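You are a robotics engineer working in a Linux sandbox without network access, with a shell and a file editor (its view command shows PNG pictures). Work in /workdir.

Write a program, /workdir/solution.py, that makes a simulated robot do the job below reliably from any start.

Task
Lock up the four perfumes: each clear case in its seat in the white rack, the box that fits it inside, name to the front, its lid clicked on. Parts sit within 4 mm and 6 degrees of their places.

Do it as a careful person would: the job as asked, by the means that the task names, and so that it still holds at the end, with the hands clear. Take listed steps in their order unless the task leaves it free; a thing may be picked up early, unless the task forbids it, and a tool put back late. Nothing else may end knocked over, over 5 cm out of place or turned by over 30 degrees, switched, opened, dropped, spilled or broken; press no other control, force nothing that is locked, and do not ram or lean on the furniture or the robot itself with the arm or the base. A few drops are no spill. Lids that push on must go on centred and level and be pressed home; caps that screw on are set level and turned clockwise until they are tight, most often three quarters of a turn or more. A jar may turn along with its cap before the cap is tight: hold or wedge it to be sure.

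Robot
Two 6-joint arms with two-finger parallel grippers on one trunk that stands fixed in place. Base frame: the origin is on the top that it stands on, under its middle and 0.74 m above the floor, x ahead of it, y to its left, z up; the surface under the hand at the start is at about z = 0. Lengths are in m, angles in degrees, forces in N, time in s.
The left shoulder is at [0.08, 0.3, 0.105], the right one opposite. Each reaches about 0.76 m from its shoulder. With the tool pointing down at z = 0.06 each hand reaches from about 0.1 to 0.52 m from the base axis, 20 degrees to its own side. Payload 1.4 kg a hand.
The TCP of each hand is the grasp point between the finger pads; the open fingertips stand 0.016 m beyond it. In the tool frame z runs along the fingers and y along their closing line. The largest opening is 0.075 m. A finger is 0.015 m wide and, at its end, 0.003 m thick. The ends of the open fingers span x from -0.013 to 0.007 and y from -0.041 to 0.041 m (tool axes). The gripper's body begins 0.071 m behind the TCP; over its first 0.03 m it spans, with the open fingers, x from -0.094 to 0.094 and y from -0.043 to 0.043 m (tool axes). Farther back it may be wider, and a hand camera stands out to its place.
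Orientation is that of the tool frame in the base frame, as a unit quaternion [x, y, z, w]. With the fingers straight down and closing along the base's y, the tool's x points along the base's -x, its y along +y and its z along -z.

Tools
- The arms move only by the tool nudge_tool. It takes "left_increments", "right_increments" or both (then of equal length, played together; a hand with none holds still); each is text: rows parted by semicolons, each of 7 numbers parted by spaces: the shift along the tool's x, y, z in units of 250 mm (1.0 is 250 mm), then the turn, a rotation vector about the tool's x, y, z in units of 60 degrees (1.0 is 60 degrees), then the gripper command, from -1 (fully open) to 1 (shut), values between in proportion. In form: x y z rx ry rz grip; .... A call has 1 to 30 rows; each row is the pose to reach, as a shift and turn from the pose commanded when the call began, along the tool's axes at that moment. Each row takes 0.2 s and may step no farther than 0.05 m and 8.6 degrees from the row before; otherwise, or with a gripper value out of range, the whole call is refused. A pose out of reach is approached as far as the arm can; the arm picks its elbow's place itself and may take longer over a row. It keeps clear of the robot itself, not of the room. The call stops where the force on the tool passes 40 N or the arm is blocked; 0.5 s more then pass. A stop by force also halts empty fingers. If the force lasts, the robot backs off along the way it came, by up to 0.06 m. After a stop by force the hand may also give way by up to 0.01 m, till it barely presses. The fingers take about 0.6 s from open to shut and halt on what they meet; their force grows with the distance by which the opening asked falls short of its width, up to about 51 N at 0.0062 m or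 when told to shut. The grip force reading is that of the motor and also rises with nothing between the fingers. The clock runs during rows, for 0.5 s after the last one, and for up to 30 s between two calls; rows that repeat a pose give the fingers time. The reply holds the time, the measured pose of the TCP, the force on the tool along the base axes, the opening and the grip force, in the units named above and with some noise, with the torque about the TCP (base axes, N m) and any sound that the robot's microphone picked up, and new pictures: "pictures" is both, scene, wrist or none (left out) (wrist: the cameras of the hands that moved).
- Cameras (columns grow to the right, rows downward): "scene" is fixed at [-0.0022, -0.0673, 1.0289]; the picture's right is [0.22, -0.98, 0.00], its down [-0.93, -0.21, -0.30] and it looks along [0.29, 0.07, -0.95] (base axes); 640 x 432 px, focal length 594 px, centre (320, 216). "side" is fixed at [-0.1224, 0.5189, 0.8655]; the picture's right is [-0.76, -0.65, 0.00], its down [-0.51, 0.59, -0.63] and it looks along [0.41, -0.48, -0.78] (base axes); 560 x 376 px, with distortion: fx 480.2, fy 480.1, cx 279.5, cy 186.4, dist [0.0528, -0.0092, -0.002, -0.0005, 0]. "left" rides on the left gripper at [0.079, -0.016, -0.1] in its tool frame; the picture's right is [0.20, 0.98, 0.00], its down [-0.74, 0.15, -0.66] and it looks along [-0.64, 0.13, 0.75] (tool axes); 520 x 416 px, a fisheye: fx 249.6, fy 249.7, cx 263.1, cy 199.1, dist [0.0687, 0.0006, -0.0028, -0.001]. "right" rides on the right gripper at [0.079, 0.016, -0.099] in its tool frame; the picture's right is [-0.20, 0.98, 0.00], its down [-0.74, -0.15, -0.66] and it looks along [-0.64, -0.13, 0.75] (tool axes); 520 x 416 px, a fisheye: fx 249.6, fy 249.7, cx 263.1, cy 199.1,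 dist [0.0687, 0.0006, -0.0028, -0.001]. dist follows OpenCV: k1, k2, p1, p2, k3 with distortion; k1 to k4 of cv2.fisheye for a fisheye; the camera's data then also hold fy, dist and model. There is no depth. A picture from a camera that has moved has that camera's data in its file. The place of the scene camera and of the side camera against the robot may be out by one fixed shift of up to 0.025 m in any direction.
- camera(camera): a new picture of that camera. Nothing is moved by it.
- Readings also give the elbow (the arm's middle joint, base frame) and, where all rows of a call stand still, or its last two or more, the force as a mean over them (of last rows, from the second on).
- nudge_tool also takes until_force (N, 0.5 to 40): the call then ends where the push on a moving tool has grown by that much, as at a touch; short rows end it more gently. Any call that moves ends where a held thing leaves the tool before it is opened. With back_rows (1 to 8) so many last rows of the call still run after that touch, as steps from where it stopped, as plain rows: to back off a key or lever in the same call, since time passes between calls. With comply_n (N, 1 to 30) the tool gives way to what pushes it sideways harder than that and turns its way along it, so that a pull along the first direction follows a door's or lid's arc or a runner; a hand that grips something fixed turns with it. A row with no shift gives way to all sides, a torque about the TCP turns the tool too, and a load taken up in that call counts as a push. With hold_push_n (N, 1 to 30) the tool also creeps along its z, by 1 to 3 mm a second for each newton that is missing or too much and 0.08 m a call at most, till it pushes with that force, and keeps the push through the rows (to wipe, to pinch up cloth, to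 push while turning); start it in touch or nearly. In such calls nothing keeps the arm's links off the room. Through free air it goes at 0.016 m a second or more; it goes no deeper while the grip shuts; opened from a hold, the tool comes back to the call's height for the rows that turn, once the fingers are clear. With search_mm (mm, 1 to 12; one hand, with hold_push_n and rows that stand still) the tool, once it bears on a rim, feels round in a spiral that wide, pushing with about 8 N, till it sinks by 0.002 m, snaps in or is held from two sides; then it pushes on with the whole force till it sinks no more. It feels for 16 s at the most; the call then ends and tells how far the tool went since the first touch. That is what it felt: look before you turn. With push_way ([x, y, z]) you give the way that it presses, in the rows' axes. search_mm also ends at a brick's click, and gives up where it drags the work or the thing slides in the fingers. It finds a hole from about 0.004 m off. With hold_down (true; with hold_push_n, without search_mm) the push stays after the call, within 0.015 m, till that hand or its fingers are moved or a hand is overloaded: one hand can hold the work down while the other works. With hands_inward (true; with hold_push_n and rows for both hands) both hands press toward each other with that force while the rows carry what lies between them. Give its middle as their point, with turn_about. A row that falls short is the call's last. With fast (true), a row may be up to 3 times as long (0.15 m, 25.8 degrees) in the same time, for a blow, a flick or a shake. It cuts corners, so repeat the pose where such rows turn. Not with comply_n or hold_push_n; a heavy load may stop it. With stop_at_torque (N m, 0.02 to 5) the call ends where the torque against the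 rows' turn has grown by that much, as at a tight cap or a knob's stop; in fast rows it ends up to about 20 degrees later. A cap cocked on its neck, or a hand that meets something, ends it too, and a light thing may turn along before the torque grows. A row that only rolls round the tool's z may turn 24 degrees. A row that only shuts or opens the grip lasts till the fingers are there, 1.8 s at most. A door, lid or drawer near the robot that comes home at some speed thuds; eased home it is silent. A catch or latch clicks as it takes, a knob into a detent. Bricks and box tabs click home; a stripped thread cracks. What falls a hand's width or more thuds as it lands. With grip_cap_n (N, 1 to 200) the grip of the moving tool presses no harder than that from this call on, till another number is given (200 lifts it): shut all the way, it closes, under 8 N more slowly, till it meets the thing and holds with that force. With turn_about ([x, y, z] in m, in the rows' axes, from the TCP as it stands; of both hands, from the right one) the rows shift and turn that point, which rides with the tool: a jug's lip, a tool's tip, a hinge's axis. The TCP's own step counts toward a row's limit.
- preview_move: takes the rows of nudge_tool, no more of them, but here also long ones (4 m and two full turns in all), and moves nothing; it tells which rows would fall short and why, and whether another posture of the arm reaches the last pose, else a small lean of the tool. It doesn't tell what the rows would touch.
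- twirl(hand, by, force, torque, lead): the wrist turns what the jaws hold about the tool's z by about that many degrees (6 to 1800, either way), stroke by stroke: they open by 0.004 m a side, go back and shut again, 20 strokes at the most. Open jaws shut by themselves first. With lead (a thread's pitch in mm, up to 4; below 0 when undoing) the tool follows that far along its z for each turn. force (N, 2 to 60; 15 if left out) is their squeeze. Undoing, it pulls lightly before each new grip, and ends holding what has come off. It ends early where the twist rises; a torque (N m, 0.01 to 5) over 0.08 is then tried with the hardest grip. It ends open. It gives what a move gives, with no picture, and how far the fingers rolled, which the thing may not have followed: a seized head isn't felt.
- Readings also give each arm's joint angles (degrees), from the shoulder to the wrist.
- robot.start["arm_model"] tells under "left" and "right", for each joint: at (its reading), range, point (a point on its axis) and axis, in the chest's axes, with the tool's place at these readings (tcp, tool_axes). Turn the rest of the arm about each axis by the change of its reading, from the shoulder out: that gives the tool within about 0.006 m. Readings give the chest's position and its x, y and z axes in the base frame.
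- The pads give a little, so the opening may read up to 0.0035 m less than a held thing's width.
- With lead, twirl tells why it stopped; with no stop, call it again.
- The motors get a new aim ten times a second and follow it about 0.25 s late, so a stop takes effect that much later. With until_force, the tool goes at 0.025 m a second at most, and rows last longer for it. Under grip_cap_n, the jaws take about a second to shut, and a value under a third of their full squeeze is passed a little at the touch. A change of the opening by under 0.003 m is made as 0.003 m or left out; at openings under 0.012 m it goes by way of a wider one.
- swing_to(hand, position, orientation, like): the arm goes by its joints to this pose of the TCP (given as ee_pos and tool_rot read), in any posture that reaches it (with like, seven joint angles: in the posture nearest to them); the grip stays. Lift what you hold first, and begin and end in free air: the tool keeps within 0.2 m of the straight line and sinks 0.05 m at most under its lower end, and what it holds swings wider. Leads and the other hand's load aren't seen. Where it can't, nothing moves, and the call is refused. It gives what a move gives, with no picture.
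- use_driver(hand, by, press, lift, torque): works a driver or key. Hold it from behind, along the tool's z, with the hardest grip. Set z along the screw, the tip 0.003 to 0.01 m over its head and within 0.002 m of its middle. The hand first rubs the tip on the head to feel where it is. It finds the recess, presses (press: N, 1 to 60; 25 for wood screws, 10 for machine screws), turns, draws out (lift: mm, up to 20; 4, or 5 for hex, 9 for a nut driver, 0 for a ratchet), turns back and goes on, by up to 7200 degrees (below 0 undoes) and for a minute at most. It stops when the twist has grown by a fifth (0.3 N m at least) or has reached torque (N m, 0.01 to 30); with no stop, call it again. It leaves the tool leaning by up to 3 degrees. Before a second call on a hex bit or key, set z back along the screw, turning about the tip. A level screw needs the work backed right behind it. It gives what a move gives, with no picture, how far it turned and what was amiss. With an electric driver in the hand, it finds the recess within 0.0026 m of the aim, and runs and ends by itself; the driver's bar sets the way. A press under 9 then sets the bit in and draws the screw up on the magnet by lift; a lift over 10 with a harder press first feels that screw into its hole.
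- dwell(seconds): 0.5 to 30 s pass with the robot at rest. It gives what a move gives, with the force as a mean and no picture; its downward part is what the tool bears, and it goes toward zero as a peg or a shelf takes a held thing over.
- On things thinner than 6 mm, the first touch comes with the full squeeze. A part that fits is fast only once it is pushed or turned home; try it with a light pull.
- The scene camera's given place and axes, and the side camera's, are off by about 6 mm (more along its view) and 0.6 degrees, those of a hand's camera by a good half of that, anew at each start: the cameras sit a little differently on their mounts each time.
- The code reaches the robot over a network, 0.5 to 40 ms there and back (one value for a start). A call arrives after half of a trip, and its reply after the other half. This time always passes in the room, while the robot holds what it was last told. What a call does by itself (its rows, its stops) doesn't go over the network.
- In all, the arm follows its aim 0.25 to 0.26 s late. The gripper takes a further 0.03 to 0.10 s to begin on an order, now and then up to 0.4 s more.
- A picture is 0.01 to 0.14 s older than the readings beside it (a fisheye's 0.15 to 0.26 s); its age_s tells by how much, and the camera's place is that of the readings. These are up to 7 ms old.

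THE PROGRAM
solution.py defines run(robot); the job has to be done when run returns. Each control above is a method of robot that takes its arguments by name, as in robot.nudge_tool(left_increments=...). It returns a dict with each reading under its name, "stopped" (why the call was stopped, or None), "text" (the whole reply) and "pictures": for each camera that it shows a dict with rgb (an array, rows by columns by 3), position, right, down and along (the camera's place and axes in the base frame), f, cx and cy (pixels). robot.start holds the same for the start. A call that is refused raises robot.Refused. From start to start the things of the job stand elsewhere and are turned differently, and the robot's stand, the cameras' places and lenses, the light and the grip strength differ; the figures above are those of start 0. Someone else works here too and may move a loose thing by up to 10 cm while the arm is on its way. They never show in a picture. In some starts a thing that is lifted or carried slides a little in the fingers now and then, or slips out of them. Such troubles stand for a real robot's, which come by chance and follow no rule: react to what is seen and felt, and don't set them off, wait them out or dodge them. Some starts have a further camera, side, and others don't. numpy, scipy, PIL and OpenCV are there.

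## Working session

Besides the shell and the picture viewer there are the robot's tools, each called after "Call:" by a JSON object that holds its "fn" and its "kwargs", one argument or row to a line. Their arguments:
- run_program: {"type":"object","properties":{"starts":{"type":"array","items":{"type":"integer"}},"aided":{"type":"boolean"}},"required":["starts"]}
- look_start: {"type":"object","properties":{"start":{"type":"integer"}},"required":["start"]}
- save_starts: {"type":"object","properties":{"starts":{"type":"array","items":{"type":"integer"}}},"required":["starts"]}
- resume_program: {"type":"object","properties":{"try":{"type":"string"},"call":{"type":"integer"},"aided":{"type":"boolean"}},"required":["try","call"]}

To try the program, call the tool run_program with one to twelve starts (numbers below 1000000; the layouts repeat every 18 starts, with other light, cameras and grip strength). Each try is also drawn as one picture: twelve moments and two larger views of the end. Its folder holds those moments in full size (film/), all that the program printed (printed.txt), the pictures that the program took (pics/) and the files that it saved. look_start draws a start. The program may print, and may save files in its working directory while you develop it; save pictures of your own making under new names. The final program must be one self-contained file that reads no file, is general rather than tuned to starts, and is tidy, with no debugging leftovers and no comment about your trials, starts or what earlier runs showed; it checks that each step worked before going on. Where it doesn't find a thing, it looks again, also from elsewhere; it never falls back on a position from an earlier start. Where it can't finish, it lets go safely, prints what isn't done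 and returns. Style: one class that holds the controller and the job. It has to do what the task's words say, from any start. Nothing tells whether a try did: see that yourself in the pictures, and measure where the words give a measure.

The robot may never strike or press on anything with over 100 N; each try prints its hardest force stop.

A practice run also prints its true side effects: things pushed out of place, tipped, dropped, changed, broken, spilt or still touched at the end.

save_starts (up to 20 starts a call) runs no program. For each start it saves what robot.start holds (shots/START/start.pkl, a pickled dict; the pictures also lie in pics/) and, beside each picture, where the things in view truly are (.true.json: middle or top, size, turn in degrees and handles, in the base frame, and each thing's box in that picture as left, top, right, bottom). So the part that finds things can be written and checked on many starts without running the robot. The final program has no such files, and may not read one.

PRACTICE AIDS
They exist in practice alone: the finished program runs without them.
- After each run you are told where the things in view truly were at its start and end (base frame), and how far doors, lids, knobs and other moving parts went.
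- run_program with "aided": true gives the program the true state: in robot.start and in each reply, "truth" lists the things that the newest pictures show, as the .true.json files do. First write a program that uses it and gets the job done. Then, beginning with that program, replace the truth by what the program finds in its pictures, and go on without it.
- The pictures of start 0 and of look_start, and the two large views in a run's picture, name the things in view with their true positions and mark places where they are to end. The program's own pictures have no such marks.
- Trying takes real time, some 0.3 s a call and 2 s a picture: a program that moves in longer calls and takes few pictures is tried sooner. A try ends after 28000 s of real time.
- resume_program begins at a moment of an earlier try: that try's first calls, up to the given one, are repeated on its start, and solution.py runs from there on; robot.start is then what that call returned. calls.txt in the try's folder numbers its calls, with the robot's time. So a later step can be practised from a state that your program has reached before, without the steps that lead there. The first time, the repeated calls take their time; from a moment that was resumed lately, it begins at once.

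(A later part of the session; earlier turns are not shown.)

```bash
cd /workdir; cat src/p0* src/p1*
```

```text
"""Lock up four perfumes: cases into the rack, boxes into the cases, lids clicked on.

The hand cameras do all the seeing. The edges of each thing are fitted in every picture, and one
Kalman filter holds the poses of the things together with the errors of both arms.
A thing's frame lies in the middle of its foot: x along its width, -y to its front, z up.
"""
from types import SimpleNamespace

import cv2
import numpy as np
from scipy.ndimage import gaussian_filter
from scipy.spatial.transform import Rotation

DEG = np.pi / 180
SIDE = {'left': 1, 'right': -1}
OTHER = {'left': 'right', 'right': 'left'}

# The parts, from the tall set to the squat one.
SETS = ('tall', 'slim', 'broad', 'squat')
SIZES = {'case': [(0.045 + 0.012 * i, 0.043, 0.108 - 0.016 * i) for i in range(4)],
         'box': [(0.036 + 0.012 * i, 0.034, 0.118 - 0.016 * i) for i in range(4)],
         'lid': [(0.051 + 0.012 * i, 0.049, 0.029) for i in range(4)]}
RACK_SIZE = (0.36, 0.08, 0.022)
LEAFLET_SIZE = (0.42, 0.193, 0.265)
SEATS = (-0.1425, -0.0655, 0.0235, 0.1245)
SEAT_FLOOR = 0.008
CASE_FLOOR = 0.004
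LID_OVERLAP = 0.0065

# What the parts look like.
CORNER, STEP, LINE = range(3)
STRIP = (0.349, 0.016)
SEAT_ROOM, CHAMFER = 0.00125, 0.0015
RINGS, RING_INSET = (0.0011, 0.0109), 0.0005
ROUNDING = {'case': (0.5, 0), 'box': (0.1, 0.00023), 'lid': (0.34, 0.00011)}  # how far corners seem cut: pixels, m
DOT = 0.008
DISC, LABEL = 0.62, (0.08, 0.38)
BOX_COLOURS = ((24, 0.25, 0.7), (-80, 0.35, 1.5), (126, 0.4, 1.5), (13, 0.7, 2.5))

# The arms.
LINKS = ((0.02, 0, 0), (0, 0, 0.264), (0.245, 0, 0.06), (0.074, 0, 0), (0, 0, 0), (0.1663, 0, -0.044))
LOW = np.array([-75, -80, 20, -88, 2, -118]) * DEG
HIGH = np.array([110, 110, 172, 88, 178, 118]) * DEG
BAND = np.array([0.4, 1.2, 1.05, 1.45, 1.35, 0.85]) * DEG
SCATTER = np.array([0.1, 0.15, 0.22, 0.15, 0.15, 0.15]) * DEG
STIFFNESS = np.array([80, 80, 80, 10, 10, 10])
PARK = np.array([0, -39, 102, 78, 90, 0]) * DEG
SURVEY = np.array([[0, -39, 102, 78, 90, 0], [28, -18, 97, 62, 120, -100], [62, -17, 98, 71, 114, 33],
                   [26, -25, 101, 76, 109, 85], [8, -25, 114, 68, 51, 85], [-22, -41, 109, 76, 70, 84]]) * DEG
OPEN = 0.075
GRIP = {'case': 30, 'box': 22, 'lid': 35}
SQUASH = 0.0003
TOLERANCE = {'case': 0.0006, 'box': 0.0008, 'lid': 0.0005}
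HOPS = ((0, 0), (0, 0), (0.0016, 0), (-0.0016, 0), (0, 0.0014), (0, -0.0014))  # toward the camera and across its view
REGRIP = 2.5
PATIENCE = 12

# The robot's stand and the arms' feet: (x, y, size).
STAND = ((0, 0, (0.12, 0.12, 0.08)), (0, 0, (0.06, 0.06, 1)), (0.06, 0.3, (0.08, 0.2, 0.02)), (0.06, -0.3, (0.08, 0.2, 0.02)),
         (0.06, 0.3, (0.13, 0.12, 0.16)), (0.06, -0.3, (0.13, 0.12, 0.16)))


def shift(x, y, z):
    """Pure translations; the arguments may be arrays."""
    p = np.stack(np.broadcast_arrays(x, y, z), -1)
    T = np.tile(np.eye(4), p.shape[:-1] + (1, 1))
    T[..., :3, 3] = p
    return T


def turn(axis, angle):
    """Pure rotations about a coordinate axis; the angle may be an array."""
    T = np.tile(np.eye(4), np.shape(angle) + (1, 1))
    i, j = (axis + 1) % 3, (axis + 2) % 3
    T[..., i, i] = T[..., j, j] = np.cos(angle)
    T[..., j, i] = np.sin(angle)
    T[..., i, j] = -T[..., j, i]
    return T


def frame(rotation, position):
    T = np.eye(4)
    T[:3, :3], T[:3, 3] = rotation, position
    return T


def inv(T):
    out = np.array(T)
    out[..., :3, :3] = np.swapaxes(T[..., :3, :3], -1, -2)
    out[..., :3, 3:] = -out[..., :3, :3] @ T[..., :3, 3:]
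    return out


def apply(T, points):
    return points @ np.swapaxes(T[..., :3, :3], -1, -2) + T[..., None, :3, 3]


def from_twist(d):
    """The pose that has the translation d[:3] and the rotation vector d[3:]."""
    return frame(Rotation.from_rotvec(d[3:]).as_matrix(), d[:3])


def to_twist(T):
    return np.r_[T[:3, 3], Rotation.from_matrix(T[:3, :3]).as_rotvec()]


def adjoint(T):
    """Carries a small twist from the frame T into the frame in which T is given."""
    A = np.zeros((6, 6))
    A[:3, :3] = A[3:, 3:] = T[:3, :3]
    A[:3, 3:] = np.cross(T[:3, 3], T[:3, :3].T).T
    return A


def unit(v):
    return v / (np.linalg.norm(v, axis=-1, keepdims=True) + 1e-12)


def spread(position, degrees):
    """Six standard deviations from those of the position (m) and of the rotation (degrees)."""
    return np.r_[np.broadcast_to(position, 3), np.broadcast_to(degrees, 3) * DEG]


def chain(hand, q):
    """The frames of the six joints and of the tool, by the readings q."""
    s = SIDE[hand]
    angles = (q - np.array([0, 0, 90, 0, 90, 0]) * DEG) * [-s, 1, 1, 1, s, -s]
    T, frames = shift(0.06, 0.3 * s, 0.105), []
    for k, axis in enumerate((2, 1, 1, 1, 2, 0)):
        frames.append(T @ turn(axis, angles[..., k]))
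        T = frames[-1] @ shift(*LINKS[k])
    return frames + [T @ turn(1, np.pi / 2)]


def jacobian(hand, q):
    """The tool's twist, in its own axes, for a turn of each joint."""
    s = SIDE[hand]
    *joints, tool = chain(hand, q)
    return np.stack([sign * adjoint(inv(tool) @ T)[:, 3 + axis]
                     for T, axis, sign in zip(joints, (2, 1, 1, 1, 2, 0), (-s, 1, 1, 1, s, -s))], 1)


def joints_for(hand, T):
    """Inverse kinematics. Out of reach, the elbow comes out straight, which is past its limit."""
    s, x, y, z = SIDE[hand], T[..., :3, 0], T[..., :3, 1], T[..., :3, 2]
    wrist = T[..., :3, 3] - 0.1663 * z - 0.044 * x - [0.06, 0.3 * s, 0.105]
    azimuth = np.arctan2(wrist[..., 1], wrist[..., 0])
    c, n = np.cos(azimuth), np.sin(azimuth)
    pitch = np.arctan2(-z[..., 2], c * z[..., 0] + n * z[..., 1])
    yaw = np.arcsin(np.clip(c * z[..., 1] - n * z[..., 0], -1, 1))
    out = np.hypot(wrist[..., 0], wrist[..., 1]) - 0.02 - 0.074 * np.cos(pitch)
    up = wrist[..., 2] + 0.074 * np.sin(pitch)
    d, upper, fore = np.hypot(out, up), 0.264, np.hypot(0.245, 0.06)
    shoulder = np.arctan2(out, up) - np.arccos(np.clip((d * d + upper ** 2 - fore ** 2) / (2 * d * upper), -1, 1))
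    elbow = np.arccos(np.clip((d * d - upper ** 2 - fore ** 2) / (2 * fore * upper), -1, 1)) + np.arctan2(0.06, 0.245)
    top = np.stack([c * np.sin(pitch), n * np.sin(pitch), np.cos(pitch)], -1)
    roll = np.arctan2((y * top).sum(-1), -(x * top).sum(-1))
    return np.stack([-s * azimuth, shoulder, elbow, pitch - shoulder - elbow + np.pi / 2,
                     np.pi / 2 + s * yaw, -s * roll], -1)


def raised(q, share):
    """Readings drawn up and back by this share of the way to the parking posture."""
    return q + share * (PARK - q) * [0, 1, 1, 1, 0.5, 0]


def box_distance(points, T, size):
    """Signed distance of points from a block that stands on the origin of T."""
    half = np.asarray(size) / 2
    d = np.abs((points - T[:3, 3]) @ T[:3, :3] - [0, 0, half[2]]) - half
    return np.linalg.norm(np.maximum(d, 0), axis=-1) + np.minimum(d.max(-1), 0)


def box_points(size, counts):
    """A grid of points through a block, corners included."""
    axes = [np.linspace(-0.5, 0.5, n) * s for n, s in zip(counts, size)]
    return np.stack(np.meshgrid(*axes), -1).reshape(-1, 3) + [0, 0, size[2] / 2]


def sameness(ways, directions):
    """A cost for looking from these ways, after the given directions have been tried."""
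    return 3 * np.exp(6 * (ways @ np.transpose(directions) - 1)).sum(1)


def rests(thing):
    """The six ways in which a thing can rest on the table, upright first, with its middle over the origin."""
    turns = [np.eye(4), turn(0, np.pi / 2), turn(1, np.pi / 2), turn(0, np.pi), turn(0, -np.pi / 2), turn(1, -np.pi / 2)]
    return [shift(0, 0, np.abs(T[2, :3]) @ thing.size / 2) @ T @ shift(0, 0, -thing.size[2] / 2) for T in turns]


class Trouble(Exception):
    """A step did not work and has to be begun anew."""


class PerfumeLocker:
    STRAY = spread(0.0008, 0.2)

    def __init__(self, robot):
        self.robot = robot
        self.reply = robot.start
        self.random = np.random.default_rng(0)
        self.arms, self.things, self.snapped, self.clutter = {}, {}, False, 0.55
        self.mean, self.slot, self.cov = {}, {}, np.zeros((0, 0))
        for hand in SIDE:
            q = self.readings(hand)
            self.arms[hand] = SimpleNamespace(
                q=q, aim=q.copy(), side=np.zeros(6), opening=OPEN, grip=-1.0, held=None, camera=None, white=None,
                adrift=False, centre=0.0, lead=np.array([BAND, BAND]) - np.array([0, 0, 0.3, 0.35, 0, 0]) * DEG)
            self.add_state((hand, 'zero'), np.zeros(6), np.full(6, 2 * DEG))
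            self.add_state((hand, 'play'), np.array([0.15, 0, 0, 0.25, 0.25, 0.25]) * DEG, np.full(6, 0.1 * DEG))
            self.add_state((hand, 'base'), np.eye(4), spread(0.01, 0.8))
            self.add_state((hand, 'mount'), np.eye(4), spread(0.004, 1.5))
            self.add_state((hand, 'stray'), np.eye(4), self.STRAY)
        self.add_thing('rack', 'rack', None, RACK_SIZE)
        self.add_thing('leaflet', 'leaflet', None, LEAFLET_SIZE)
        for kind, sizes in SIZES.items():
            for index, size in enumerate(sizes):
                self.add_thing(f'{SETS[index]} {kind}', kind, index, size)

    def add_thing(self, name, kind, index, size):
        """A thing's sides are the other frames that fit its outline; its marks tell how likely each of them is.

        Where two of its lengths are nearly the same, a quarter turn leads to another side.
        """
        thing = self.things[name] = SimpleNamespace(
            name=name, kind=kind, index=index, size=np.array(size), outline=self.outline(kind, size), parent=None,
            found=False, fallen=False, done=False, setbacks=0, stand=None, bad_grip=False)
        middle, axis = shift(0, 0, size[2] / 2), 1 if abs(size[0] - size[2]) < 0.005 else 2
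        square = abs(size[0] - size[3 - axis]) < 0.005
        thing.sides = np.array([middle @ turn(axis, k * np.pi / 2) @ turn(0, over) @ inv(middle)
                                for over in ((0,) if kind == 'case' else (0, np.pi))
                                for k in range(0, 4 if kind == 'box' else 2, 1 if square else 2)])
        thing.quarter = thing.sides[1] if square else None
        thing.marks = np.zeros(len(thing.sides))
        self.add_state(name, np.eye(4), np.zeros(6))

    def readings(self, hand):
        return np.delete(self.reply[hand + '_joint angles'], 2) * DEG

    # ------------------------------------------------------------------ the filter

    def add_state(self, key, value, sigma):
        n = len(self.cov)
        self.mean[key], self.slot[key] = value, slice(n, n + 6)
        self.cov = np.pad(self.cov, (0, 6))
        self.loosen(key, sigma)

    def loosen(self, key, sigma):
        """Adds doubt: six standard deviations, or a matrix whose columns are independent errors."""
        root = np.diag(sigma) if sigma.ndim == 1 else sigma
        self.cov[self.slot[key], self.slot[key]] += root @ root.T

    def slack(self, thing):
        """How a thing may shift unseen: between the fingers, in its place or on the table."""
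        if thing.parent in SIDE:
            return adjoint(inv(self.mean[thing.name])) * spread([0.003, 0.0007, 0.003], [0.7, 2, 0.7])
        size = 1 if thing.parent else 3
        return adjoint(frame(self.pose(thing.name)[:3, :3].T, 0)) * spread([0.001, 0.001, 0], [0, 0, 1]) * size

    def scale_error(self, key, factor):
        self.cov[self.slot[key]] *= factor
        self.cov[:, self.slot[key]] *= factor

    def hand_pose(self, hand, q):
        """Where the tool truly is at the readings q."""
        m = self.mean
        true = q + m[hand, 'zero'] - m[hand, 'play'] * self.arms[hand].side
        return m[hand, 'base'] @ chain(hand, true)[-1] @ m[hand, 'mount'] @ m[hand, 'stray']

    def hand_joints(self, hand, pose, side=0):
        """The readings at which the tool truly has this pose, with the gears' play on this side."""
        m = self.mean
        true = joints_for(hand, inv(m[hand, 'base']) @ pose @ inv(m[hand, 'mount'] @ m[hand, 'stray']))
        return true - m[hand, 'zero'] + m[hand, 'play'] * side

    def pose(self, name):
        if name is None:
            return np.eye(4)
        if name in SIDE:
            return self.hand_pose(name, self.arms[name].q)
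        return self.pose(self.things[name].parent) @ self.mean[name]

    def sensitivity(self, name):
        """How the pose of a hand or thing, in its own axes, depends on the filter's errors."""
        J = np.zeros((6, len(self.cov)))
        if name in SIDE:
            arm, stray = self.arms[name], self.mean[name, 'stray']
            joints = adjoint(inv(self.mean[name, 'mount'] @ stray)) @ jacobian(name, arm.q + self.mean[name, 'zero'])
            J[:, self.slot[name, 'base']] = adjoint(inv(self.pose(name)) @ self.mean[name, 'base'])
            J[:, self.slot[name, 'zero']] = joints
            J[:, self.slot[name, 'play']] = -joints * arm.side
            J[:, self.slot[name, 'mount']] = adjoint(inv(stray))
            J[:, self.slot[name, 'stray']] = np.eye(6)
        elif name is not None:
            J = adjoint(inv(self.mean[name])) @ self.sensitivity(self.things[name].parent)
            J[:, self.slot[name]] += np.eye(6)
        return J

    def relative(self, base, name):
        """The pose of one thing in the frame of another, and its sensitivity."""
        T = inv(self.pose(base)) @ self.pose(name)
        return T, self.sensitivity(name) - adjoint(inv(T)) @ self.sensitivity(base)

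    def correct(self, J, residual):
        """Takes in measurements that have been scaled to unit noise."""
        gain = np.linalg.solve(J @ self.cov @ J.T + np.eye(len(J)), J @ self.cov).T
        keep = np.eye(len(self.cov)) - gain @ J
        self.cov = keep @ self.cov @ keep.T + gain @ gain.T
        step = gain @ residual
        for key, value in self.mean.items():
            d = step[self.slot[key]]
            self.mean[key] = value + d if value.ndim == 1 else value @ from_twist(d)

    def attach(self, name, parent):
        """From now on the thing rides on this hand or thing (None is the table)."""
        F = np.eye(len(self.cov))
        pose, F[self.slot[name]] = self.relative(parent, name)
        self.mean[name], self.things[name].parent = pose, parent
        self.cov = F @ self.cov @ F.T

    def reset(self, name, parent, pose, sigma):
        """Forgets what was known of a thing and begins with this guess."""
        self.mean[name], self.things[name].parent, self.things[name].found = pose, parent, True
        self.scale_error(name, 0)
        self.loosen(name, sigma)

    def relabel(self, thing, change):
        """Turns a thing's frame to another of its sides."""
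        F = np.eye(len(self.cov))
        F[self.slot[thing.name], self.slot[thing.name]] = adjoint(inv(change))
        self.mean[thing.name], self.cov = self.mean[thing.name] @ change, F @ self.cov @ F.T
        thing.sides = inv(change) @ thing.sides

    def arm_moved(self, hand, path):
        """Follows the gears' play along a path of readings and lets the stray error drift."""
        arm, key, travel = self.arms[hand], (hand, 'stray'), 0
        start = arm.q
        for q in path:
            arm.side = np.clip(arm.side + (q - arm.q) / (0.3 * DEG), -1, 1)
            travel += np.abs(q - arm.q).max()
            arm.q = q
        keep = np.exp(-np.abs(arm.q - start).max() / 0.4 - min(travel, 0.03))
        self.mean[key] = from_twist(keep * to_twist(self.mean[key]))
        self.scale_error(key, keep)
        self.loosen(key, self.STRAY * np.sqrt(1 - keep ** 2))
```

```bash
cd /workdir; cat src/p2.py
```

```text
    # ------------------------------------------------------------------ pictures and edges

    @staticmethod
    def outline(kind, size):
        """Points on a thing's edges.

        An edge is a CORNER between the faces with the normals a and b, or else a STEP or a LINE
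        on the face with the normal a, with b across it, toward the side that is less like the thing.
        """
        (w, d, h), (x, y, z), edges = size, np.eye(3), []

        def rectangle(middle, u, v, style, normal, sign=1):
            for p, q in ((u, v), (-u, v), (v, u), (-v, u)):
                edges.append((middle + p - q, middle + p + q, style, normal, sign * unit(p)))

        if kind == 'rack':
            rectangle(h * z, w / 2 * x, d / 2 * y, STEP, z)
            rectangle(-d / 2 * y + (h / 2 + 0.0008) * z, STRIP[0] / 2 * x, STRIP[1] / 2 * z, STEP, -y, -1)
            del edges[3]
            for seat, case in zip(SEATS, SIZES['case']):
                for style, out, up in ((CORNER, SEAT_ROOM + CHAMFER, h), (STEP, SEAT_ROOM, h - CHAMFER)):
                    rectangle(seat * x + up * z, (case[0] / 2 + out) * x, (case[1] / 2 + out) * y, style, z, -1)
                    edges[-4:] = [(*e[:3], z, unit(z + e[4])) if style == CORNER else (*e[:3], unit(z + e[4]), unit(e[4] - z))
                                  for e in edges[-4:]]
        elif kind == 'leaflet':
            up, normal, foot = np.array([0, 0.5, 0.866]), np.array([0, -0.866, 0.5]), np.array([0, -d / 2, 0.002])
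            edges += [(foot + s * up - 0.2 * x, foot + s * up + 0.2 * x, LINE, normal, up) for s in (0.009, 0.138, 0.268)]
            edges += [(foot + s * x + 0.01 * up, foot + s * x + 0.268 * up, LINE, normal, x) for s in (-0.203, -0.068, 0.068, 0.203)]
        else:
            if kind == 'case':
                for height in (RINGS[0], h - RINGS[1]):
                    rectangle(height * z, (w / 2 - RING_INSET) * x, (d / 2 - RING_INSET) * y, LINE, 0 * z)
            else:
                rectangle(0 * z, w / 2 * x, d / 2 * y, CORNER, -z)
            rectangle(h * z, w / 2 * x, d / 2 * y, CORNER, z)
            edges += [(a * w / 2 * x + b * d / 2 * y, a * w / 2 * x + b * d / 2 * y + h * z, CORNER, a * x, b * y)
                      for a in (-1, 1) for b in (-1, 1)]
        rows = []
        for k, (start, end, style, a, b) in enumerate(edges):
            length = np.linalg.norm(end - start)
            count = max(3, int(length / {'rack': 0.006, 'leaflet': 0.012, 'case': 0.004}.get(kind, 0.003)))
            rows += [(start + (end - start) * s / length, unit(end - start), style, a, b, k)
                     for s in np.linspace(0.003, length - 0.003, count)]
        if kind == 'lid':
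            for k, angle in enumerate(np.arange(12) * 30 * DEG):
                out = np.array([np.cos(angle), np.sin(angle), 0])
                rows.append((h * z + DOT * out, np.cross(z, out), STEP, z, -out, len(edges) + k // 3))
        return SimpleNamespace(**dict(zip(('points', 'along', 'style', 'a', 'b', 'edge'), map(np.array, zip(*rows)))))

    @staticmethod
    def project(picture, points):
        """Pixels of points in the camera's frame."""
        lens = picture.lens
        radius = np.hypot(points[..., 0], points[..., 1]) + 1e-9
        angle = np.minimum(np.arctan2(radius, points[..., 2]), 1.5)
        k, square = [float(v) for v in lens['dist']], angle * angle
        scale = angle * (1 + square * (k[0] + square * (k[1] + square * (k[2] + square * k[3])))) / radius
        return np.stack([lens['f'] * points[..., 0] * scale + lens['cx'], lens['fy'] * points[..., 1] * scale + lens['cy']], -1)

    @staticmethod
    def lookup(image, pixels):
        """The nearest pixels' values; outside the picture, those of its border."""
        return image[np.clip(pixels[..., 1] + 0.5, 0, image.shape[0] - 1).astype(np.int32),
                     np.clip(pixels[..., 0] + 0.5, 0, image.shape[1] - 1).astype(np.int32)]

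    def picture(self, hand):
        """A new picture of the hand's camera, with its colours balanced and the gripper masked out."""
        arm, data = self.arms[hand], self.robot.camera(camera=hand)['pictures'][hand]
        if arm.camera is None:
            axes = Rotation.from_matrix(np.array([data['right'], data['down'], data['along']]).T)
            arm.camera = inv(chain(hand, arm.q)[-1]) @ frame(axes.as_matrix(), data['position'])
        rgb = data['rgb'].astype(np.float32)
        picture = SimpleNamespace(hand=hand, lens=data, q=arm.q, side=arm.side, cues={}, used=set())
        logs = np.log(rgb[::3, ::3] + 10)
        level = np.percentile(logs[..., 1], 90)
        chroma = (logs - logs[..., 1:2])[logs[..., 1] > level - 0.4]
        arm.white = np.median(chroma, 0) if arm.white is None else arm.white
        for _ in range(4):
            near = np.linalg.norm(chroma - arm.white, axis=1)
            arm.white = np.median(chroma[near <= max(0.07, np.percentile(near, 5))], 0)
        picture.rgb = ((rgb + 10) / np.exp(level + arm.white)).astype(np.float32)
        picture.free = self.free_pixels(picture)
        return picture

    def free_pixels(self, picture):
        """Where the picture shows neither a gripper nor the lens's rim."""
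        lens, camera = picture.lens, inv(self.camera_pose(picture))
        rows, columns = np.indices(picture.rgb.shape[:2])
        grippers = {hand: np.zeros(rows.shape, np.uint8) for hand in SIDE}
        for hand in SIDE:
            points = self.hand_points(self.reply[hand + '_grip_width'])
            fingers = points[points[:, 3] == 0, :3]
            for part in (fingers[fingers[:, 1] > 0], fingers[fingers[:, 1] < 0],
                         box_points((0.09, 0.1, 0.06), (3, 9, 5)) + [-0.045, 0, -0.13]):
                part = apply(camera @ self.pose(hand), part)
                if part[:, 2].min() > 0:
                    cv2.fillConvexPoly(grippers[hand], cv2.convexHull(self.project(picture, part).astype(np.int32)), 1)
        own, dark = grippers[picture.hand], cv2.blur(picture.rgb.max(2), (3, 3)) < 0.55
        hidden = (cv2.dilate(own, np.ones((21, 21))) > 0) & dark | (cv2.erode(own, np.ones((15, 15))) > 0)
        hidden |= (cv2.erode(grippers[OTHER[picture.hand]], np.ones((3, 3))) > 0) & dark
        hidden |= np.hypot(columns - lens['cx'], rows - lens['cy']) > 288
        hidden[[0, -1]] = hidden[:, [0, -1]] = True
        return cv2.dilate(hidden.astype(np.uint8), np.ones((7, 7))) == 0

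    @staticmethod
    def cue(picture, thing):
        """How much each pixel looks like the thing: about 1 on it and 0 on the table."""
        key = (thing.kind, thing.index if thing.kind == 'box' else None)
        if key not in picture.cues:
            red, green, blue = cv2.split(np.log(cv2.GaussianBlur(picture.rgb, (0, 0), 0.6)))
            if thing.kind == 'case':
                cue = np.clip(((green + blue) / 2 - red) / 0.1, -2, 4) * np.clip((green + 1.5) / 0.5, 0, 1)
            elif thing.kind == 'rack':
                cue = 1 + green / 0.3
            elif thing.kind == 'lid':
                cue = np.clip((-np.maximum(np.maximum(red, green), blue) - 0.3) / 0.6, -0.3, 1.3)
            elif thing.kind == 'leaflet':
                grey = cv2.GaussianBlur(green, (0, 0), 0.5)
                cue = np.clip(cv2.morphologyEx(grey, cv2.MORPH_BLACKHAT, np.ones((7, 7))) / 0.06, 0, 1.5)
            else:
                hue, least, most = BOX_COLOURS[thing.index]
                strength = np.hypot(red - green, blue - green)
                off = np.angle(np.exp(1j * (np.arctan2(blue - green, red - green) - hue * DEG)))
                cue = np.exp(-(off / (30 * DEG)) ** 4) * np.clip(strength / least, 0, 1) * np.clip(4 - 3 * strength / most, 0, 1)
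            picture.cues[key] = cue.astype(np.float32)
        return picture.cues[key]

    def unhidden(self, eye, points, thing):
        """Which points of a thing no other thing hides from the eye (all in the table's frame). Cases blur a box."""
        free, blurred = np.ones(points.shape[:-1], bool), thing is not None and thing.kind == 'box'
        for other in self.things.values():
            if other.found and other is not thing and other.kind in ('rack', 'box', 'lid', 'case' * blurred):
                T = inv(self.pose(other.name) @ shift(0, 0, other.size[2] / 2))
                start = apply(T, eye[None])[0]
                way, half = apply(T, points) - start + 1e-12, other.size / 2 + 0.001
                a, b = (-half - start) / way, (half - start) / way
                enter, leave = np.minimum(a, b).max(-1), np.maximum(a, b).min(-1)
                free &= ~((enter < leave) & (enter < 1) & (leave > 0))
        return free

    def edges_in_view(self, picture, thing, pose):
        """The thing's edge points that show if it has this pose in the camera's frame."""
        model, camera = thing.outline, self.pose(picture.hand) @ self.arms[picture.hand].camera
        points = apply(pose, model.points)
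        pixels = self.project(picture, points)
        sight = unit(inv(pose)[:3, 3] - model.points)
        face_a, face_b = (sight * model.a).sum(1), (sight * model.b).sum(1)
        slope = np.stack([self.project(picture, points + 1e-5 * axis) - pixels for axis in pose[:3, :3].T], -1) / 1e-5
        along = np.einsum('nij,nj->ni', slope, model.along)
        normal = unit(along[:, ::-1] * [1, -1])
        gradient = np.einsum('ni,nij->nj', normal, slope)
        corner, solid = model.style == CORNER, thing.kind in ('box', 'lid')
        wide_a, wide_b = ((face > 0) & (np.abs(((self.project(picture, apply(pose, model.points - across * thing.size)) - pixels)
                                                * normal).sum(1)) > 4 * solid)
                          for face, across in ((face_a, model.b), (face_b, model.a)))
        inner = corner & wide_a & wide_b & solid
        shown = np.where(corner, (wide_a != wide_b) | inner, (face_a > 0.2 * (np.abs(model.a).max(1) > 0.8)) | ~model.a.any(1))
        shown &= self.lookup(picture.free, pixels) & self.unhidden(camera[:3, 3], apply(camera, points), thing)
        if thing.kind == 'case':
            shown &= corner | (model.points[:, 2] > RINGS[1]) | (np.abs(face_b + 0.29) > 0.21)  # a wall seen aslant dims the lower ring
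        shown &= np.linalg.norm(along, axis=1) > 0.25 * np.linalg.norm(slope, axis=(1, 2)) / np.sqrt(2)
        outward = np.where((gradient * (model.b + model.a * corner[:, None])).sum(1) < 0, -1, 1)[:, None]
        blur, radius = ROUNDING.get(thing.kind, (0, 0))
        cut = (corner & ~inner) * (blur + radius * (np.abs(gradient) * np.abs(model.a + model.b)).sum(1))
        pixels = pixels - cut[:, None] * normal * outward
        return SimpleNamespace(
            pixels=pixels[shown], normal=(normal * outward)[shown], inner=inner[shown], index=np.flatnonzero(shown),
            J=(np.c_[gradient, np.cross(model.points, gradient)] * outward)[shown],
            line=model.style[shown] == LINE, edge=model.edge[shown])

    def edge_strength(self, picture, thing, edges, reach):
        """How well an edge fits at each half pixel across each edge point; 1 is a clear edge."""
        offsets = np.arange(-2 * reach - 5, 2 * reach + 6) / 2
        grid = edges.pixels[:, None] + offsets[:, None] * edges.normal[:, None]
        along, image = edges.normal[:, None, ::-1] * [1, -1], np.dstack([self.cue(picture, thing), picture.rgb])
        profile = np.mean([cv2.remap(image, (grid + s * along).astype(np.float32), None, cv2.INTER_CUBIC,
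                                     borderMode=cv2.BORDER_REPLICATE) for s in (-2, -1, 0, 1, 2)], 0)
        cue, rgb, middle = profile[..., 0], profile[..., 1:], profile[:, 5:-5, 0]
        fall = cue[:, 3:-7] - cue[:, 7:-3]
        if thing.kind in ('case', 'leaflet'):
            ridge = middle - (cue[:, :-10] + cue[:, 10:]) / 2
            light = np.log(np.maximum(rgb[..., 1], 0.02))
            if thing.kind == 'case':
                flanks = np.maximum(light[:, :-10], light[:, 10:])
                ridge = np.maximum(ridge, 2 * (light[:, 5:-5] - flanks) * (flanks < -0.7))
                ridge = np.maximum(ridge, 1.3 * (np.minimum(light[:, :-10], light[:, 10:]) - light[:, 5:-5]) * (middle > 0.15))
            step = np.clip(fall / 0.2, -1, 2) * 0.6 + np.clip((light[:, 7:-3] - light[:, 3:-7]) / 0.08, -0.5, 2) * 0.5
            strength = np.where(edges.line[:, None], ridge / 0.3, step)
        else:
            change = np.linalg.norm(rgb[:, 3:-7] - rgb[:, 7:-3], axis=2) / (0.1 + rgb.mean((1, 2)))[:, None] / 0.15
            strength = change * np.where(edges.inner[:, None], 0.7, np.where(fall > -0.02, 1, 0.3 * (thing.kind == 'box')))
        return np.maximum(strength, 0) * self.lookup(picture.free, grid[:, 5:-5])

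    def search_step(self, strength, J, mean, cov):
        """The twist, drawn from the given spread, that lays the most edge points on edges."""
        weight, table = np.linalg.inv(cov), np.minimum(strength, 1.3).astype(np.float32) ** 0.7
        table -= 0.7 * cv2.blur(table, (25, 1))
        centre, scatter, rows = np.zeros(6), cov, np.arange(len(J))
        for _ in range(9):
            width = np.sqrt(np.einsum('ij,jk,ik', J, scatter, J) / len(J))
            smooth = cv2.GaussianBlur(cv2.dilate(table, np.ones((1, 2 * int(0.4 * width) + 1))), (0, 1), max(0.5, 0.3 * width))
            tries = centre + self.random.standard_normal((700, 6)) @ np.linalg.cholesky(scatter + 1e-14 * np.eye(6)).T
            columns = np.clip(2 * tries @ J.T + table.shape[1] / 2, 0, table.shape[1] - 1).astype(int)
            score = 100 * smooth[rows, columns].mean(1) - 0.7 * (((tries - mean) @ weight) * (tries - mean)).sum(1)
            best = tries[np.argsort(-score)[:35]]
            centre, scatter = best.mean(0), 0.9 * np.cov(best.T) + 0.2 * scatter
        return best[:5].mean(0)

    def fit(self, picture, thing, guess, cov):
        """Fits a thing's edges, from a guess of its pose in the camera's frame and that guess's covariance."""
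        pose, limit = guess, 40
        for stage in range(6):
            edges = self.edges_in_view(picture, thing, pose)
            if (~edges.inner).sum() < 12:
                return None
            J, back = edges.J, to_twist(inv(pose) @ guess)
            reach = int(np.clip(3 * np.sqrt(np.einsum('ij,jk,ik', J, cov, J) / len(J)), 3, limit))
            strength = self.edge_strength(picture, thing, edges, reach)
            if reach > 3:
                near = np.linalg.inv(np.linalg.inv(cov) + J.T @ J / len(J) / limit ** 2 * 4)
                pose = pose @ from_twist(self.search_step(strength, J, back, near if stage else cov))
                limit = max(3, reach // 3)
                continue
            offsets, rows = np.arange(-6, 7) / 2, np.arange(len(J))
            k = np.clip((strength * np.exp(-offsets ** 2 / 10)).argmax(1), 1, 11)
            k = np.clip(k + np.argmax([strength[rows, k + i] for i in (-1, 0, 1)], 0) - 1, 1, 11)
            before, peak, after = (strength[rows, k + i] for i in (-1, 0, 1))
            found = offsets[k] + 0.5 * np.clip(0.5 * (before - after) / np.minimum(before - 2 * peak + after, -1e-6), -1, 1)
            clear, step = np.clip(peak, 0, 1) ** 2 * (peak > 0.3), np.zeros(6)
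            for _ in range(6):
                share = clear / (1 + ((found - J @ step) / 0.7) ** 2) ** 2
                weight = share / (0.35 ** 2 + np.bincount(edges.edge, share)[edges.edge] * 0.25 ** 2)
                information = J.T @ (J * weight[:, None])
                step = np.linalg.solve(information + np.linalg.inv(cov), J.T @ (weight * found) + np.linalg.solve(cov, back))
            pose, limit = pose @ from_twist(step), 3
            if stage > 0 and np.abs(J @ step).mean() < 0.15 or stage == 5:
                break
        error = found - J @ step
        matched = ((np.abs(error) < 1) & (peak > 0.4))[~edges.inner]
        return SimpleNamespace(pose=pose, information=information, pull=J.T @ (weight * error), edges=edges, error=error,
                               weight=share, quality=matched.mean(), count=len(matched), peak=peak)

    def measure(self, picture, thing, slack, drop=0):
        """Fits a thing near where it is expected, or a drop below; slack is how far it may have moved unseen."""
        hand, mount = picture.hand, self.arms[picture.hand].camera
        pose, J = self.relative(hand, thing.name)
        cov = J @ self.cov @ J.T + slack @ slack.T + np.diag(spread(0.0005, 0.3) ** 2)
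        return self.fit(picture, thing, inv(mount) @ shift(*-drop * self.pose(hand)[2, :3]) @ pose, cov)

    def evidence(self, picture, thing, fit):
        """A fit as measurements for the filter."""
        pose, J = self.relative(picture.hand, thing.name)
        scale = spread(0.001, 1)
        values, vectors = np.linalg.eigh(fit.information * np.outer(scale, scale))
        values, vectors = values[values > 1e-3], vectors[:, values > 1e-3]
        offset = to_twist(inv(pose) @ self.arms[picture.hand].camera @ fit.pose) / scale
        residual = vectors.T @ offset + vectors.T @ (fit.pull * scale) / values
        weight = 1 / np.sqrt(1 / values + 0.1 ** 2)
        return weight[:, None] * (vectors.T / scale) @ J, weight * residual
```

```bash
cd /workdir; cat src/p2b.py
```

```text
    # ------------------------------------------------------------------ finding things

    def camera_pose(self, picture):
        return self.hand_pose(picture.hand, picture.q) @ self.arms[picture.hand].camera

    def recall(self, hand, state):
        """Sets the filter's arm to the readings and play of an earlier moment."""
        self.arm_moved(hand, [state.q])
        self.arms[hand].side = state.side

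    def revisit(self, pictures, step):
        """Applies a step to earlier pictures, each with its arm as it was then, till one gives True."""
        now = {hand: SimpleNamespace(q=arm.q, side=arm.side) for hand, arm in self.arms.items()}
        try:
            for picture in pictures:
                self.recall(picture.hand, picture)
                if step(picture) is True:
                    return True
            return False
        finally:
            for hand, state in now.items():
                self.recall(hand, state)

    @staticmethod
    def merit(thing, fit):
        """By how many edge points a fit is better than one that merely convinces."""
        if fit is None or fit.count < 15:
            return -1
        return (fit.quality - (0.6 if thing.kind in ('case', 'rack') or thing.parent else 0.7)) * fit.count - 4

    def refit(self, picture, thing, scale):
        """Fits a thing with this multiple of its slack.

        A held thing may have slid down; a nearly square one on the table is tried both ways round.
        """
        fit = self.measure(picture, thing, scale * self.slack(thing))
        if scale > 1 and thing.parent in SIDE:
            slid = [self.measure(picture, thing, 2 * self.slack(thing), drop) for drop in (0.008, 0.016)]
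            return max([fit, *slid], key=lambda f: self.merit(thing, f))
        if thing.quarter is not None and thing.parent is None:
            self.relabel(thing, thing.quarter)
            other = self.measure(picture, thing, scale * self.slack(thing))
            merits, turned = np.maximum([self.merit(thing, f) for f in (fit, other)], 0), np.abs(thing.sides[:, 0, 0]) > 0.5
            thing.marks += 0.1 * merits[turned.astype(int)]
            if turned[thing.marks.argmax()]:
                return other
            self.relabel(thing, inv(thing.quarter))
        return fit

    def track(self, picture, watched=()):
        """Updates the filter from all known things in a picture and returns their fits.

        The watched things are those that may have shifted.
        """
        fits, first, camera = {}, True, inv(self.camera_pose(picture))
        things = [t for t in self.things.values() if t.found and t.kind != 'leaflet' and t.name not in picture.used]
        rank = {t.name: len(self.edges_in_view(picture, t, camera @ self.pose(t.name)).J) * (0.4 if t.kind == 'case' else 1)
                for t in things}
        for thing in sorted(things, key=lambda t: (t.name in watched, t.parent in SIDE, -rank[t.name])):
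            for scale in (0.4,) if thing.name not in watched else (1,) if thing.parent == OTHER[picture.hand] else (1, 4):
                fit = fits[thing.name] = self.refit(picture, thing, scale)
                if self.merit(thing, fit) >= 0 or scale == 1 and self.bears_out(picture, thing, fit):
                    break
            else:
                continue
            if self.surprise(picture, thing, fit) > 4:
                if first and thing.parent not in SIDE:
                    self.loosen((picture.hand, 'stray'), 2 * self.STRAY)
                self.loosen(thing.name, scale * self.slack(thing))
            self.correct(*self.evidence(picture, thing, fit))
            picture.used.add(thing.name)
            thing.marks += [self.mark_score(thing, picture, fit.pose @ side) for side in thing.sides]
            first = False
        return fits

    def bears_out(self, picture, thing, fit):
        """Whether a faint fit will do, because it shows a held or seated thing just where it is expected."""
        return bool(thing.parent and fit and fit.count >= 25 and fit.quality > 0.5 and self.surprise(picture, thing, fit) < 4)

    def surprise(self, picture, thing, fit):
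        """How far a fit lies from what the filter expects, in standard deviations."""
        J, residual = self.evidence(picture, thing, fit)
        return np.sqrt(residual @ np.linalg.solve(J @ self.cov @ J.T + np.eye(len(J)), residual))

    def contrast(self, thing, poses, pictures, width):
        """For each pose, how much more the pictures look like the thing just inside its outline than outside."""
        model = thing.outline
        k = np.arange(len(model.points))[::max(1, len(model.points) // 70)]
        corner, line = model.style[k] == CORNER, model.style[k] == LINE
        out = width * (model.b[k] + model.a[k] * corner[:, None])
        probes = np.vstack([model.points[k] - out * ~line[:, None], model.points[k] + out * (1 + line[:, None] / 2),
                            model.points[k] - 1.5 * out]).astype(np.float32)
        total, count = np.zeros(len(poses)), np.zeros(len(poses))
        for picture in pictures:
            camera = self.camera_pose(picture)
            local = (inv(camera) @ poses).astype(np.float32)
            sight = inv(local)[:, None, :3, 3] - model.points[k]
            face_a, face_b = (sight * model.a[k]).sum(-1), (sight * model.b[k]).sum(-1)
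            inside, outside, beyond = np.split(self.project(picture, apply(local, probes)), 3, 1)
            shown = np.where(corner, face_a * face_b < 0, face_a >= 0) & self.lookup(picture.free, inside) & self.lookup(picture.free, outside)
            cue = cv2.GaussianBlur(self.cue(picture, thing), (0, 0), 1)
            around = self.lookup(cue, outside)
            step = self.lookup(cue, inside) - np.where(line, (around + self.lookup(cue, beyond)) / 2, around)
            weight = shown * np.clip(0.35 / np.linalg.norm(local[:, :3, 3], axis=1), 0, 1)[:, None] ** 2
            scale = np.where(line, 0.2, 0.35 if thing.kind == 'case' else 0.6)
            total += (np.clip(step / scale, -0.5, 1) * weight).sum(1)
            count += weight.sum(1)
        return total / (count + 0.15 * len(k))

    def likeness(self, thing, pictures, groups):
        """For each group of points, the share of the pictures in which it looks like the thing."""
        votes, seen = np.zeros((2, *groups.shape[:-2]))
        for picture in pictures:
            pixels = self.project(picture, apply(inv(self.camera_pose(picture)), groups))
            free = self.lookup(picture.free, pixels)
            votes += (free * np.clip(self.lookup(cv2.blur(self.cue(picture, thing), (3, 3)), pixels) / 0.4, 0, 1)).mean(-1)
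            seen += free.mean(-1)
        for x, y, size in STAND:
            votes[box_distance(groups.mean(-2), shift(x, y, 0), size) < 0.015] = 0
        return votes / (seen + 0.3)

    def candidates(self, thing, pictures, area, rest, count):
        """The best places (score, pose) for a thing that rests in the given way within an area (x, x, y, y)."""
        x, y = np.meshgrid(np.arange(*area[:2], 0.006), np.arange(*area[2:], 0.006))
        if thing.kind in SIZES:
            yaws, core, height = np.arange(0, 180, 10) * DEG, 0.6 * thing.size.min(), np.abs(rest[2, :3]) @ thing.size
            core = apply(shift(x, y, 0.2 * height), box_points((core, core, 0.6 * height), (2, 2, 2)))
            share = gaussian_filter(self.likeness(thing, pictures, core), 1.5)
            peak = np.where(share > 0.3, share / np.maximum(cv2.dilate(share, np.ones((7, 7))), 0.3) + 0.3 * share, 0).ravel()
            keep = np.argsort(-peak)[:min(450, (peak > 0.9).sum())]
            x, y = x.ravel()[keep], y.ravel()[keep]
        else:
            x, y, yaws = x.ravel(), y.ravel(), np.arange(-115, -64, 2.5) * DEG
        poses = (shift(x, y, 0)[:, None] @ turn(2, yaws) @ rest).reshape(-1, 4, 4)
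        if not len(poses):
            return []
        scores = np.concatenate([self.contrast(thing, poses[k:k + 2000], pictures, 0.004) for k in range(0, len(poses), 2000)])
        found = []
        for _ in range(count):
            pose = poses[scores.argmax()]
            scores[np.linalg.norm(poses[:, :2, 3] - pose[:2, 3], axis=1) < 0.02] = -1
            for size in (1, 0.4):
                dx, dy, angle = self.random.normal(0, size, (3, 120)) * [[0.002], [0.002], [(yaws[1] - yaws[0]) / 2]]
                near = pose @ inv(rest) @ shift(dx, dy, 0) @ turn(2, angle) @ rest
                fine = self.contrast(thing, near, pictures, 0.0025)
                pose = near[fine.argmax()]
            found.append((fine.max(), pose))
        return sorted(found, key=lambda f: -f[0])

    def tumbled(self, thing, pictures, area):
        """The best poses for a thing that may have come to rest on or against other things."""
        grid = np.stack(np.meshgrid(np.arange(*area[:2], 0.007), np.arange(*area[2:], 0.007), np.arange(0.008, 0.17, 0.007)), -1)
        share, found = self.likeness(thing, pictures, grid[..., None, :]), []
        for other in self.things.values():
            if other.found and other.kind in ('box', 'lid', thing.kind):
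                share[box_distance(grid, self.pose(other.name), other.size) < 0.003] = 0
        share, centring = gaussian_filter(share ** 2, 1.5, mode='constant'), shift(0, 0, -thing.size[2] / 2)
        for _ in range(3):
            middle = grid.reshape(-1, 3)[share.argmax()]
            share[np.linalg.norm(grid - middle, axis=-1) < 0.04] = 0
            yaw, slope, roll = self.random.random((3, 4000))
            poses = shift(*middle) @ turn(2, 2 * np.pi * yaw) @ turn(0, np.arccos(2 * slope - 1)) @ turn(2, np.pi * roll)
            for size in 0.72 ** np.arange(8):
                step = self.random.normal(0, size * spread(0.008, 15), (len(poses), 6)).T
                poses = poses @ shift(*step[:3]) @ turn(0, step[3]) @ turn(1, step[4]) @ turn(2, step[5])
                sunk = np.abs(poses[:, 2, :3]) @ thing.size / 2 - poses[:, 2, 3]
                scores = self.contrast(thing, poses @ centring, pictures, 0.002 + 0.004 * size) - 20 * np.clip(sunk, 0, None)
                poses = np.repeat(poses[np.argsort(-scores)[:int(5 + 60 * size)]], 20, 0)
            found.append(poses[0] @ centring)
        alike = [t for t in self.things.values() if t.found and t.kind == thing.kind]
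        return [pose for pose in found if not any(self.overlap(thing, pose, t, self.pose(t.name)) for t in alike)]

    def find_rack(self, picture):
        """Finds the rack in a picture, which also shows the main errors of that arm."""
        rack, fits = self.things['rack'], []
        _, J = self.relative(picture.hand, None)
        for _, pose in self.candidates(rack, [picture], (0.25, 0.5, -0.18, 0.19), np.eye(4), 4):
            camera = adjoint(inv(pose)) @ J
            cov = 0.2 * camera @ self.cov @ camera.T + np.diag(spread(0.004, 1.5) ** 2)
            fits.append(self.fit(picture, rack, inv(self.camera_pose(picture)) @ pose, cov))
        fit = max(filter(None, fits), key=lambda f: f.quality, default=None)
        if fit is None or fit.count < 180 or fit.quality < 0.8:
            return False
        if not rack.found:
            seen = self.camera_pose(picture) @ fit.pose
            self.reset('rack', None, shift(*seen[:2, 3], 0) @ turn(2, np.arctan2(seen[1, 0], seen[0, 0])),
                       spread([0.05, 0.05, 0], [0, 0, 10]))
        self.correct(*self.evidence(picture, rack, fit))
        picture.used.add('rack')
        return True

    @staticmethod
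    def overlap(thing, pose, other, other_pose):
        return box_distance(apply(pose, box_points(thing.size, (5, 4, 5))), other_pose, other.size).min() < -0.006

    def options(self, thing, pictures, area, rest):
        """The likely places (score, pose) for a thing that no known thing takes up."""
        known = [t for t in self.things.values() if t.found and t.kind != 'leaflet' and thing.kind != 'rack']
        return [(score, pose) for score, pose in self.candidates(thing, pictures, area, rest, 4)
                if score > 0.3 and not any(self.overlap(thing, pose, t, self.pose(t.name)) for t in known)]

    def adopt(self, thing, pose):
        """Begins anew with a thing that was seen at this pose. Only a fall turns it over."""
        self.reset(thing.name, None, pose, np.zeros(6))
        self.loosen(thing.name, self.slack(thing))
        thing.marks = (0.2 if thing.fallen else 50) * (pose @ thing.sides)[:, 2, 2]

    def find_standing(self, kind, pictures, area):
        """Finds the things of a kind, each in a place of its own."""
        choices = [(0, [])]
        for thing in (t for t in self.things.values() if t.kind == kind):
            options = self.options(thing, pictures, area, np.eye(4))
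            choices += [(total + score, chosen + [(thing, pose)]) for total, chosen in choices for score, pose in options
                        if not any(self.overlap(thing, pose, *other) for other in chosen)]
            choices = sorted(choices, key=lambda c: -c[0])[:30]
        for thing, pose in choices[0][1]:
            self.adopt(thing, pose)

    def find_lost(self, thing, pictures, area):
        """Finds a thing that may stand, lie or lean anywhere in an area, or be at its goal. Tells whether it did."""
        ways = rests(thing)[:{'rack': 1, 'case': 6}.get(thing.kind, 3)]
        options = sorted((o for rest in ways for o in self.options(thing, pictures, area, rest)), key=lambda o: -o[0])
        options = [(pose, spread(0.003, 2), 'flat') for _, pose in options[:6]]
        if thing.kind in SIZES:
            parent, pose, _ = self.goal(thing)
            options.append((self.pose(parent) @ pose, spread(0.005, 4), 'home'))
            options += [(pose, spread(0.004, 4), 'askew') for pose in self.tumbled(thing, pictures, area)]
        scores = []
        for pose, sigma, way in options:
            fits = [self.fit(p, thing, inv(self.camera_pose(p)) @ pose, np.diag(sigma ** 2)) for p in pictures]
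            merits = np.array([self.merit(thing, fit) for fit in fits if fit is not None and fit.count >= 25])
            convincing = (merits > 0).sum() >= max(2, len(merits) / 2)
            scores.append((np.maximum(merits, -5) - 4 * (way == 'askew')).sum() if convincing else -np.inf)
        if not np.isfinite(max(scores, default=-np.inf)):
            return False
        pose, sigma, way = options[np.argmax(scores)]
        thing.fallen |= way == 'askew' or (pose @ thing.sides)[:, 2, 2].max() < 0.9
        self.adopt(thing, pose)
        self.loosen(thing.name, sigma * (thing.fallen or way == 'home'))
        if way == 'home':
            thing.marks += 50 * np.trace(thing.sides, axis1=1, axis2=2)  # it got there as it was held
        self.revisit(pictures, lambda picture: self.track(picture, [thing.name]))
        return True

    def mark_score(self, thing, picture, pose):
        """How well a thing's marks show if it has this pose in the camera's frame; 1 is a clear view.

        A lid has a yellow dot on its top, a box has a disc on its front and a label on its back.
        """
        (w, d, h), score, camera = thing.size, 0, self.camera_pose(picture)

        def patch(face, across, up):
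            """The colours on a face's grid of points, where they show, and how good the view is."""
            across, up = np.meshgrid(across, up)
            points = apply(pose @ face, np.dstack([across, 0 * up, up]))
            pixels, middle = self.project(picture, points), points.mean((0, 1))
            shown = self.lookup(picture.free, pixels) & self.unhidden(camera[:3, 3], apply(camera, points), thing)
            view = np.clip((unit(middle) @ (pose @ face)[:3, 1] - 0.15) / 0.4, 0, 1) * min(0.3 / np.linalg.norm(middle), 1)
            return self.lookup(picture.rgb, pixels), shown.all(1), view

        if thing.kind == 'lid':
            colours, shown, view = patch(shift(0, 0, h) @ turn(0, -np.pi / 2), [-0.003, 0.003], [-0.003, 0.003])
            red, _, blue = colours.mean((0, 1))
            score = (1 if red > 1.6 * blue else -1) * shown.all() * view
        elif thing.kind == 'box':
            across = np.array([-0.4, -0.36, -0.12, -0.04, 0.04, 0.12, 0.36, 0.4]) * w
            for half, (low, high) in enumerate(((DISC * h - 0.22 * w, DISC * h + 0.22 * w), np.multiply(LABEL, h))):
                colours, shown, view = patch(turn(2, half * np.pi) @ shift(0, -d / 2, 0), across, np.arange(low, high, 0.002))
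                middle, left, right = (np.log(part.mean(1)) for part in (colours[:, 2:6], colours[:, :2], colours[:, 6:]))
                change = np.minimum(np.linalg.norm(middle - left, axis=1), np.linalg.norm(middle - right, axis=1))
                marked = change ** 2 / (change ** 2 + (0.65 * BOX_COLOURS[thing.index][1]) ** 2) - 0.4
                score += (marked * shown).sum() / 5 * view
        return score

    def orient(self, thing):
        """Turns a thing's frame to match its marks. Returns how sure its top, and a box's front, then are."""
        scores = thing.marks + 0.002 * np.trace(thing.sides, axis1=1, axis2=2)
        self.relabel(thing, thing.sides[scores.argmax()])
        rivals = (thing.sides[:, 2, 2] < 0.5) | (thing.sides[:, 1, 1] < 0.5) & (thing.kind == 'box')
        return scores.max() - scores[rivals].max(initial=-np.inf)

    def read_survey(self, pictures):
        """Finds everything in pictures from all over the table."""
        own = {hand: [p for p in pictures if p.hand == hand] for hand in SIDE}
        if not all(self.revisit(own[hand], self.find_rack) for hand in SIDE):
            self.things['rack'].found = False
            raise Trouble('the rack is not in sight')
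        self.revisit(pictures, self.track)
        for kind, views, area in (('lid', pictures, (0.06, 0.42, -0.42, 0.42)), ('box', own['right'], (0.1, 0.66, -0.52, 0)),
                                  ('case', own['left'], (0.1, 0.66, 0, 0.56))):
            self.find_standing(kind, views, area)
            self.revisit(pictures, self.track)
            for thing in self.things.values():
                if thing.kind == kind and not any(thing.name in p.used for p in pictures):
                    self.reset(thing.name, None, shift(np.mean(area[:2]), np.mean(area[2:]), 0), np.zeros(6))
                    thing.found = False
        x, y = self.pose('rack')[:2, 3]
        area = (x + 0.16, x + 0.28, y - 0.1, y + 0.13)
        _, pose = self.candidates(self.things['leaflet'], own['left'][:2] + own['right'][:2], area, np.eye(4), 2)[0]
        self.reset('leaflet', None, pose, np.zeros(6))
        cases = [self.pose(t.name)[1, 3] for t in self.things.values() if t.kind == 'case' and t.found]
        self.clutter = max(cases, default=0.35) + 0.08
```

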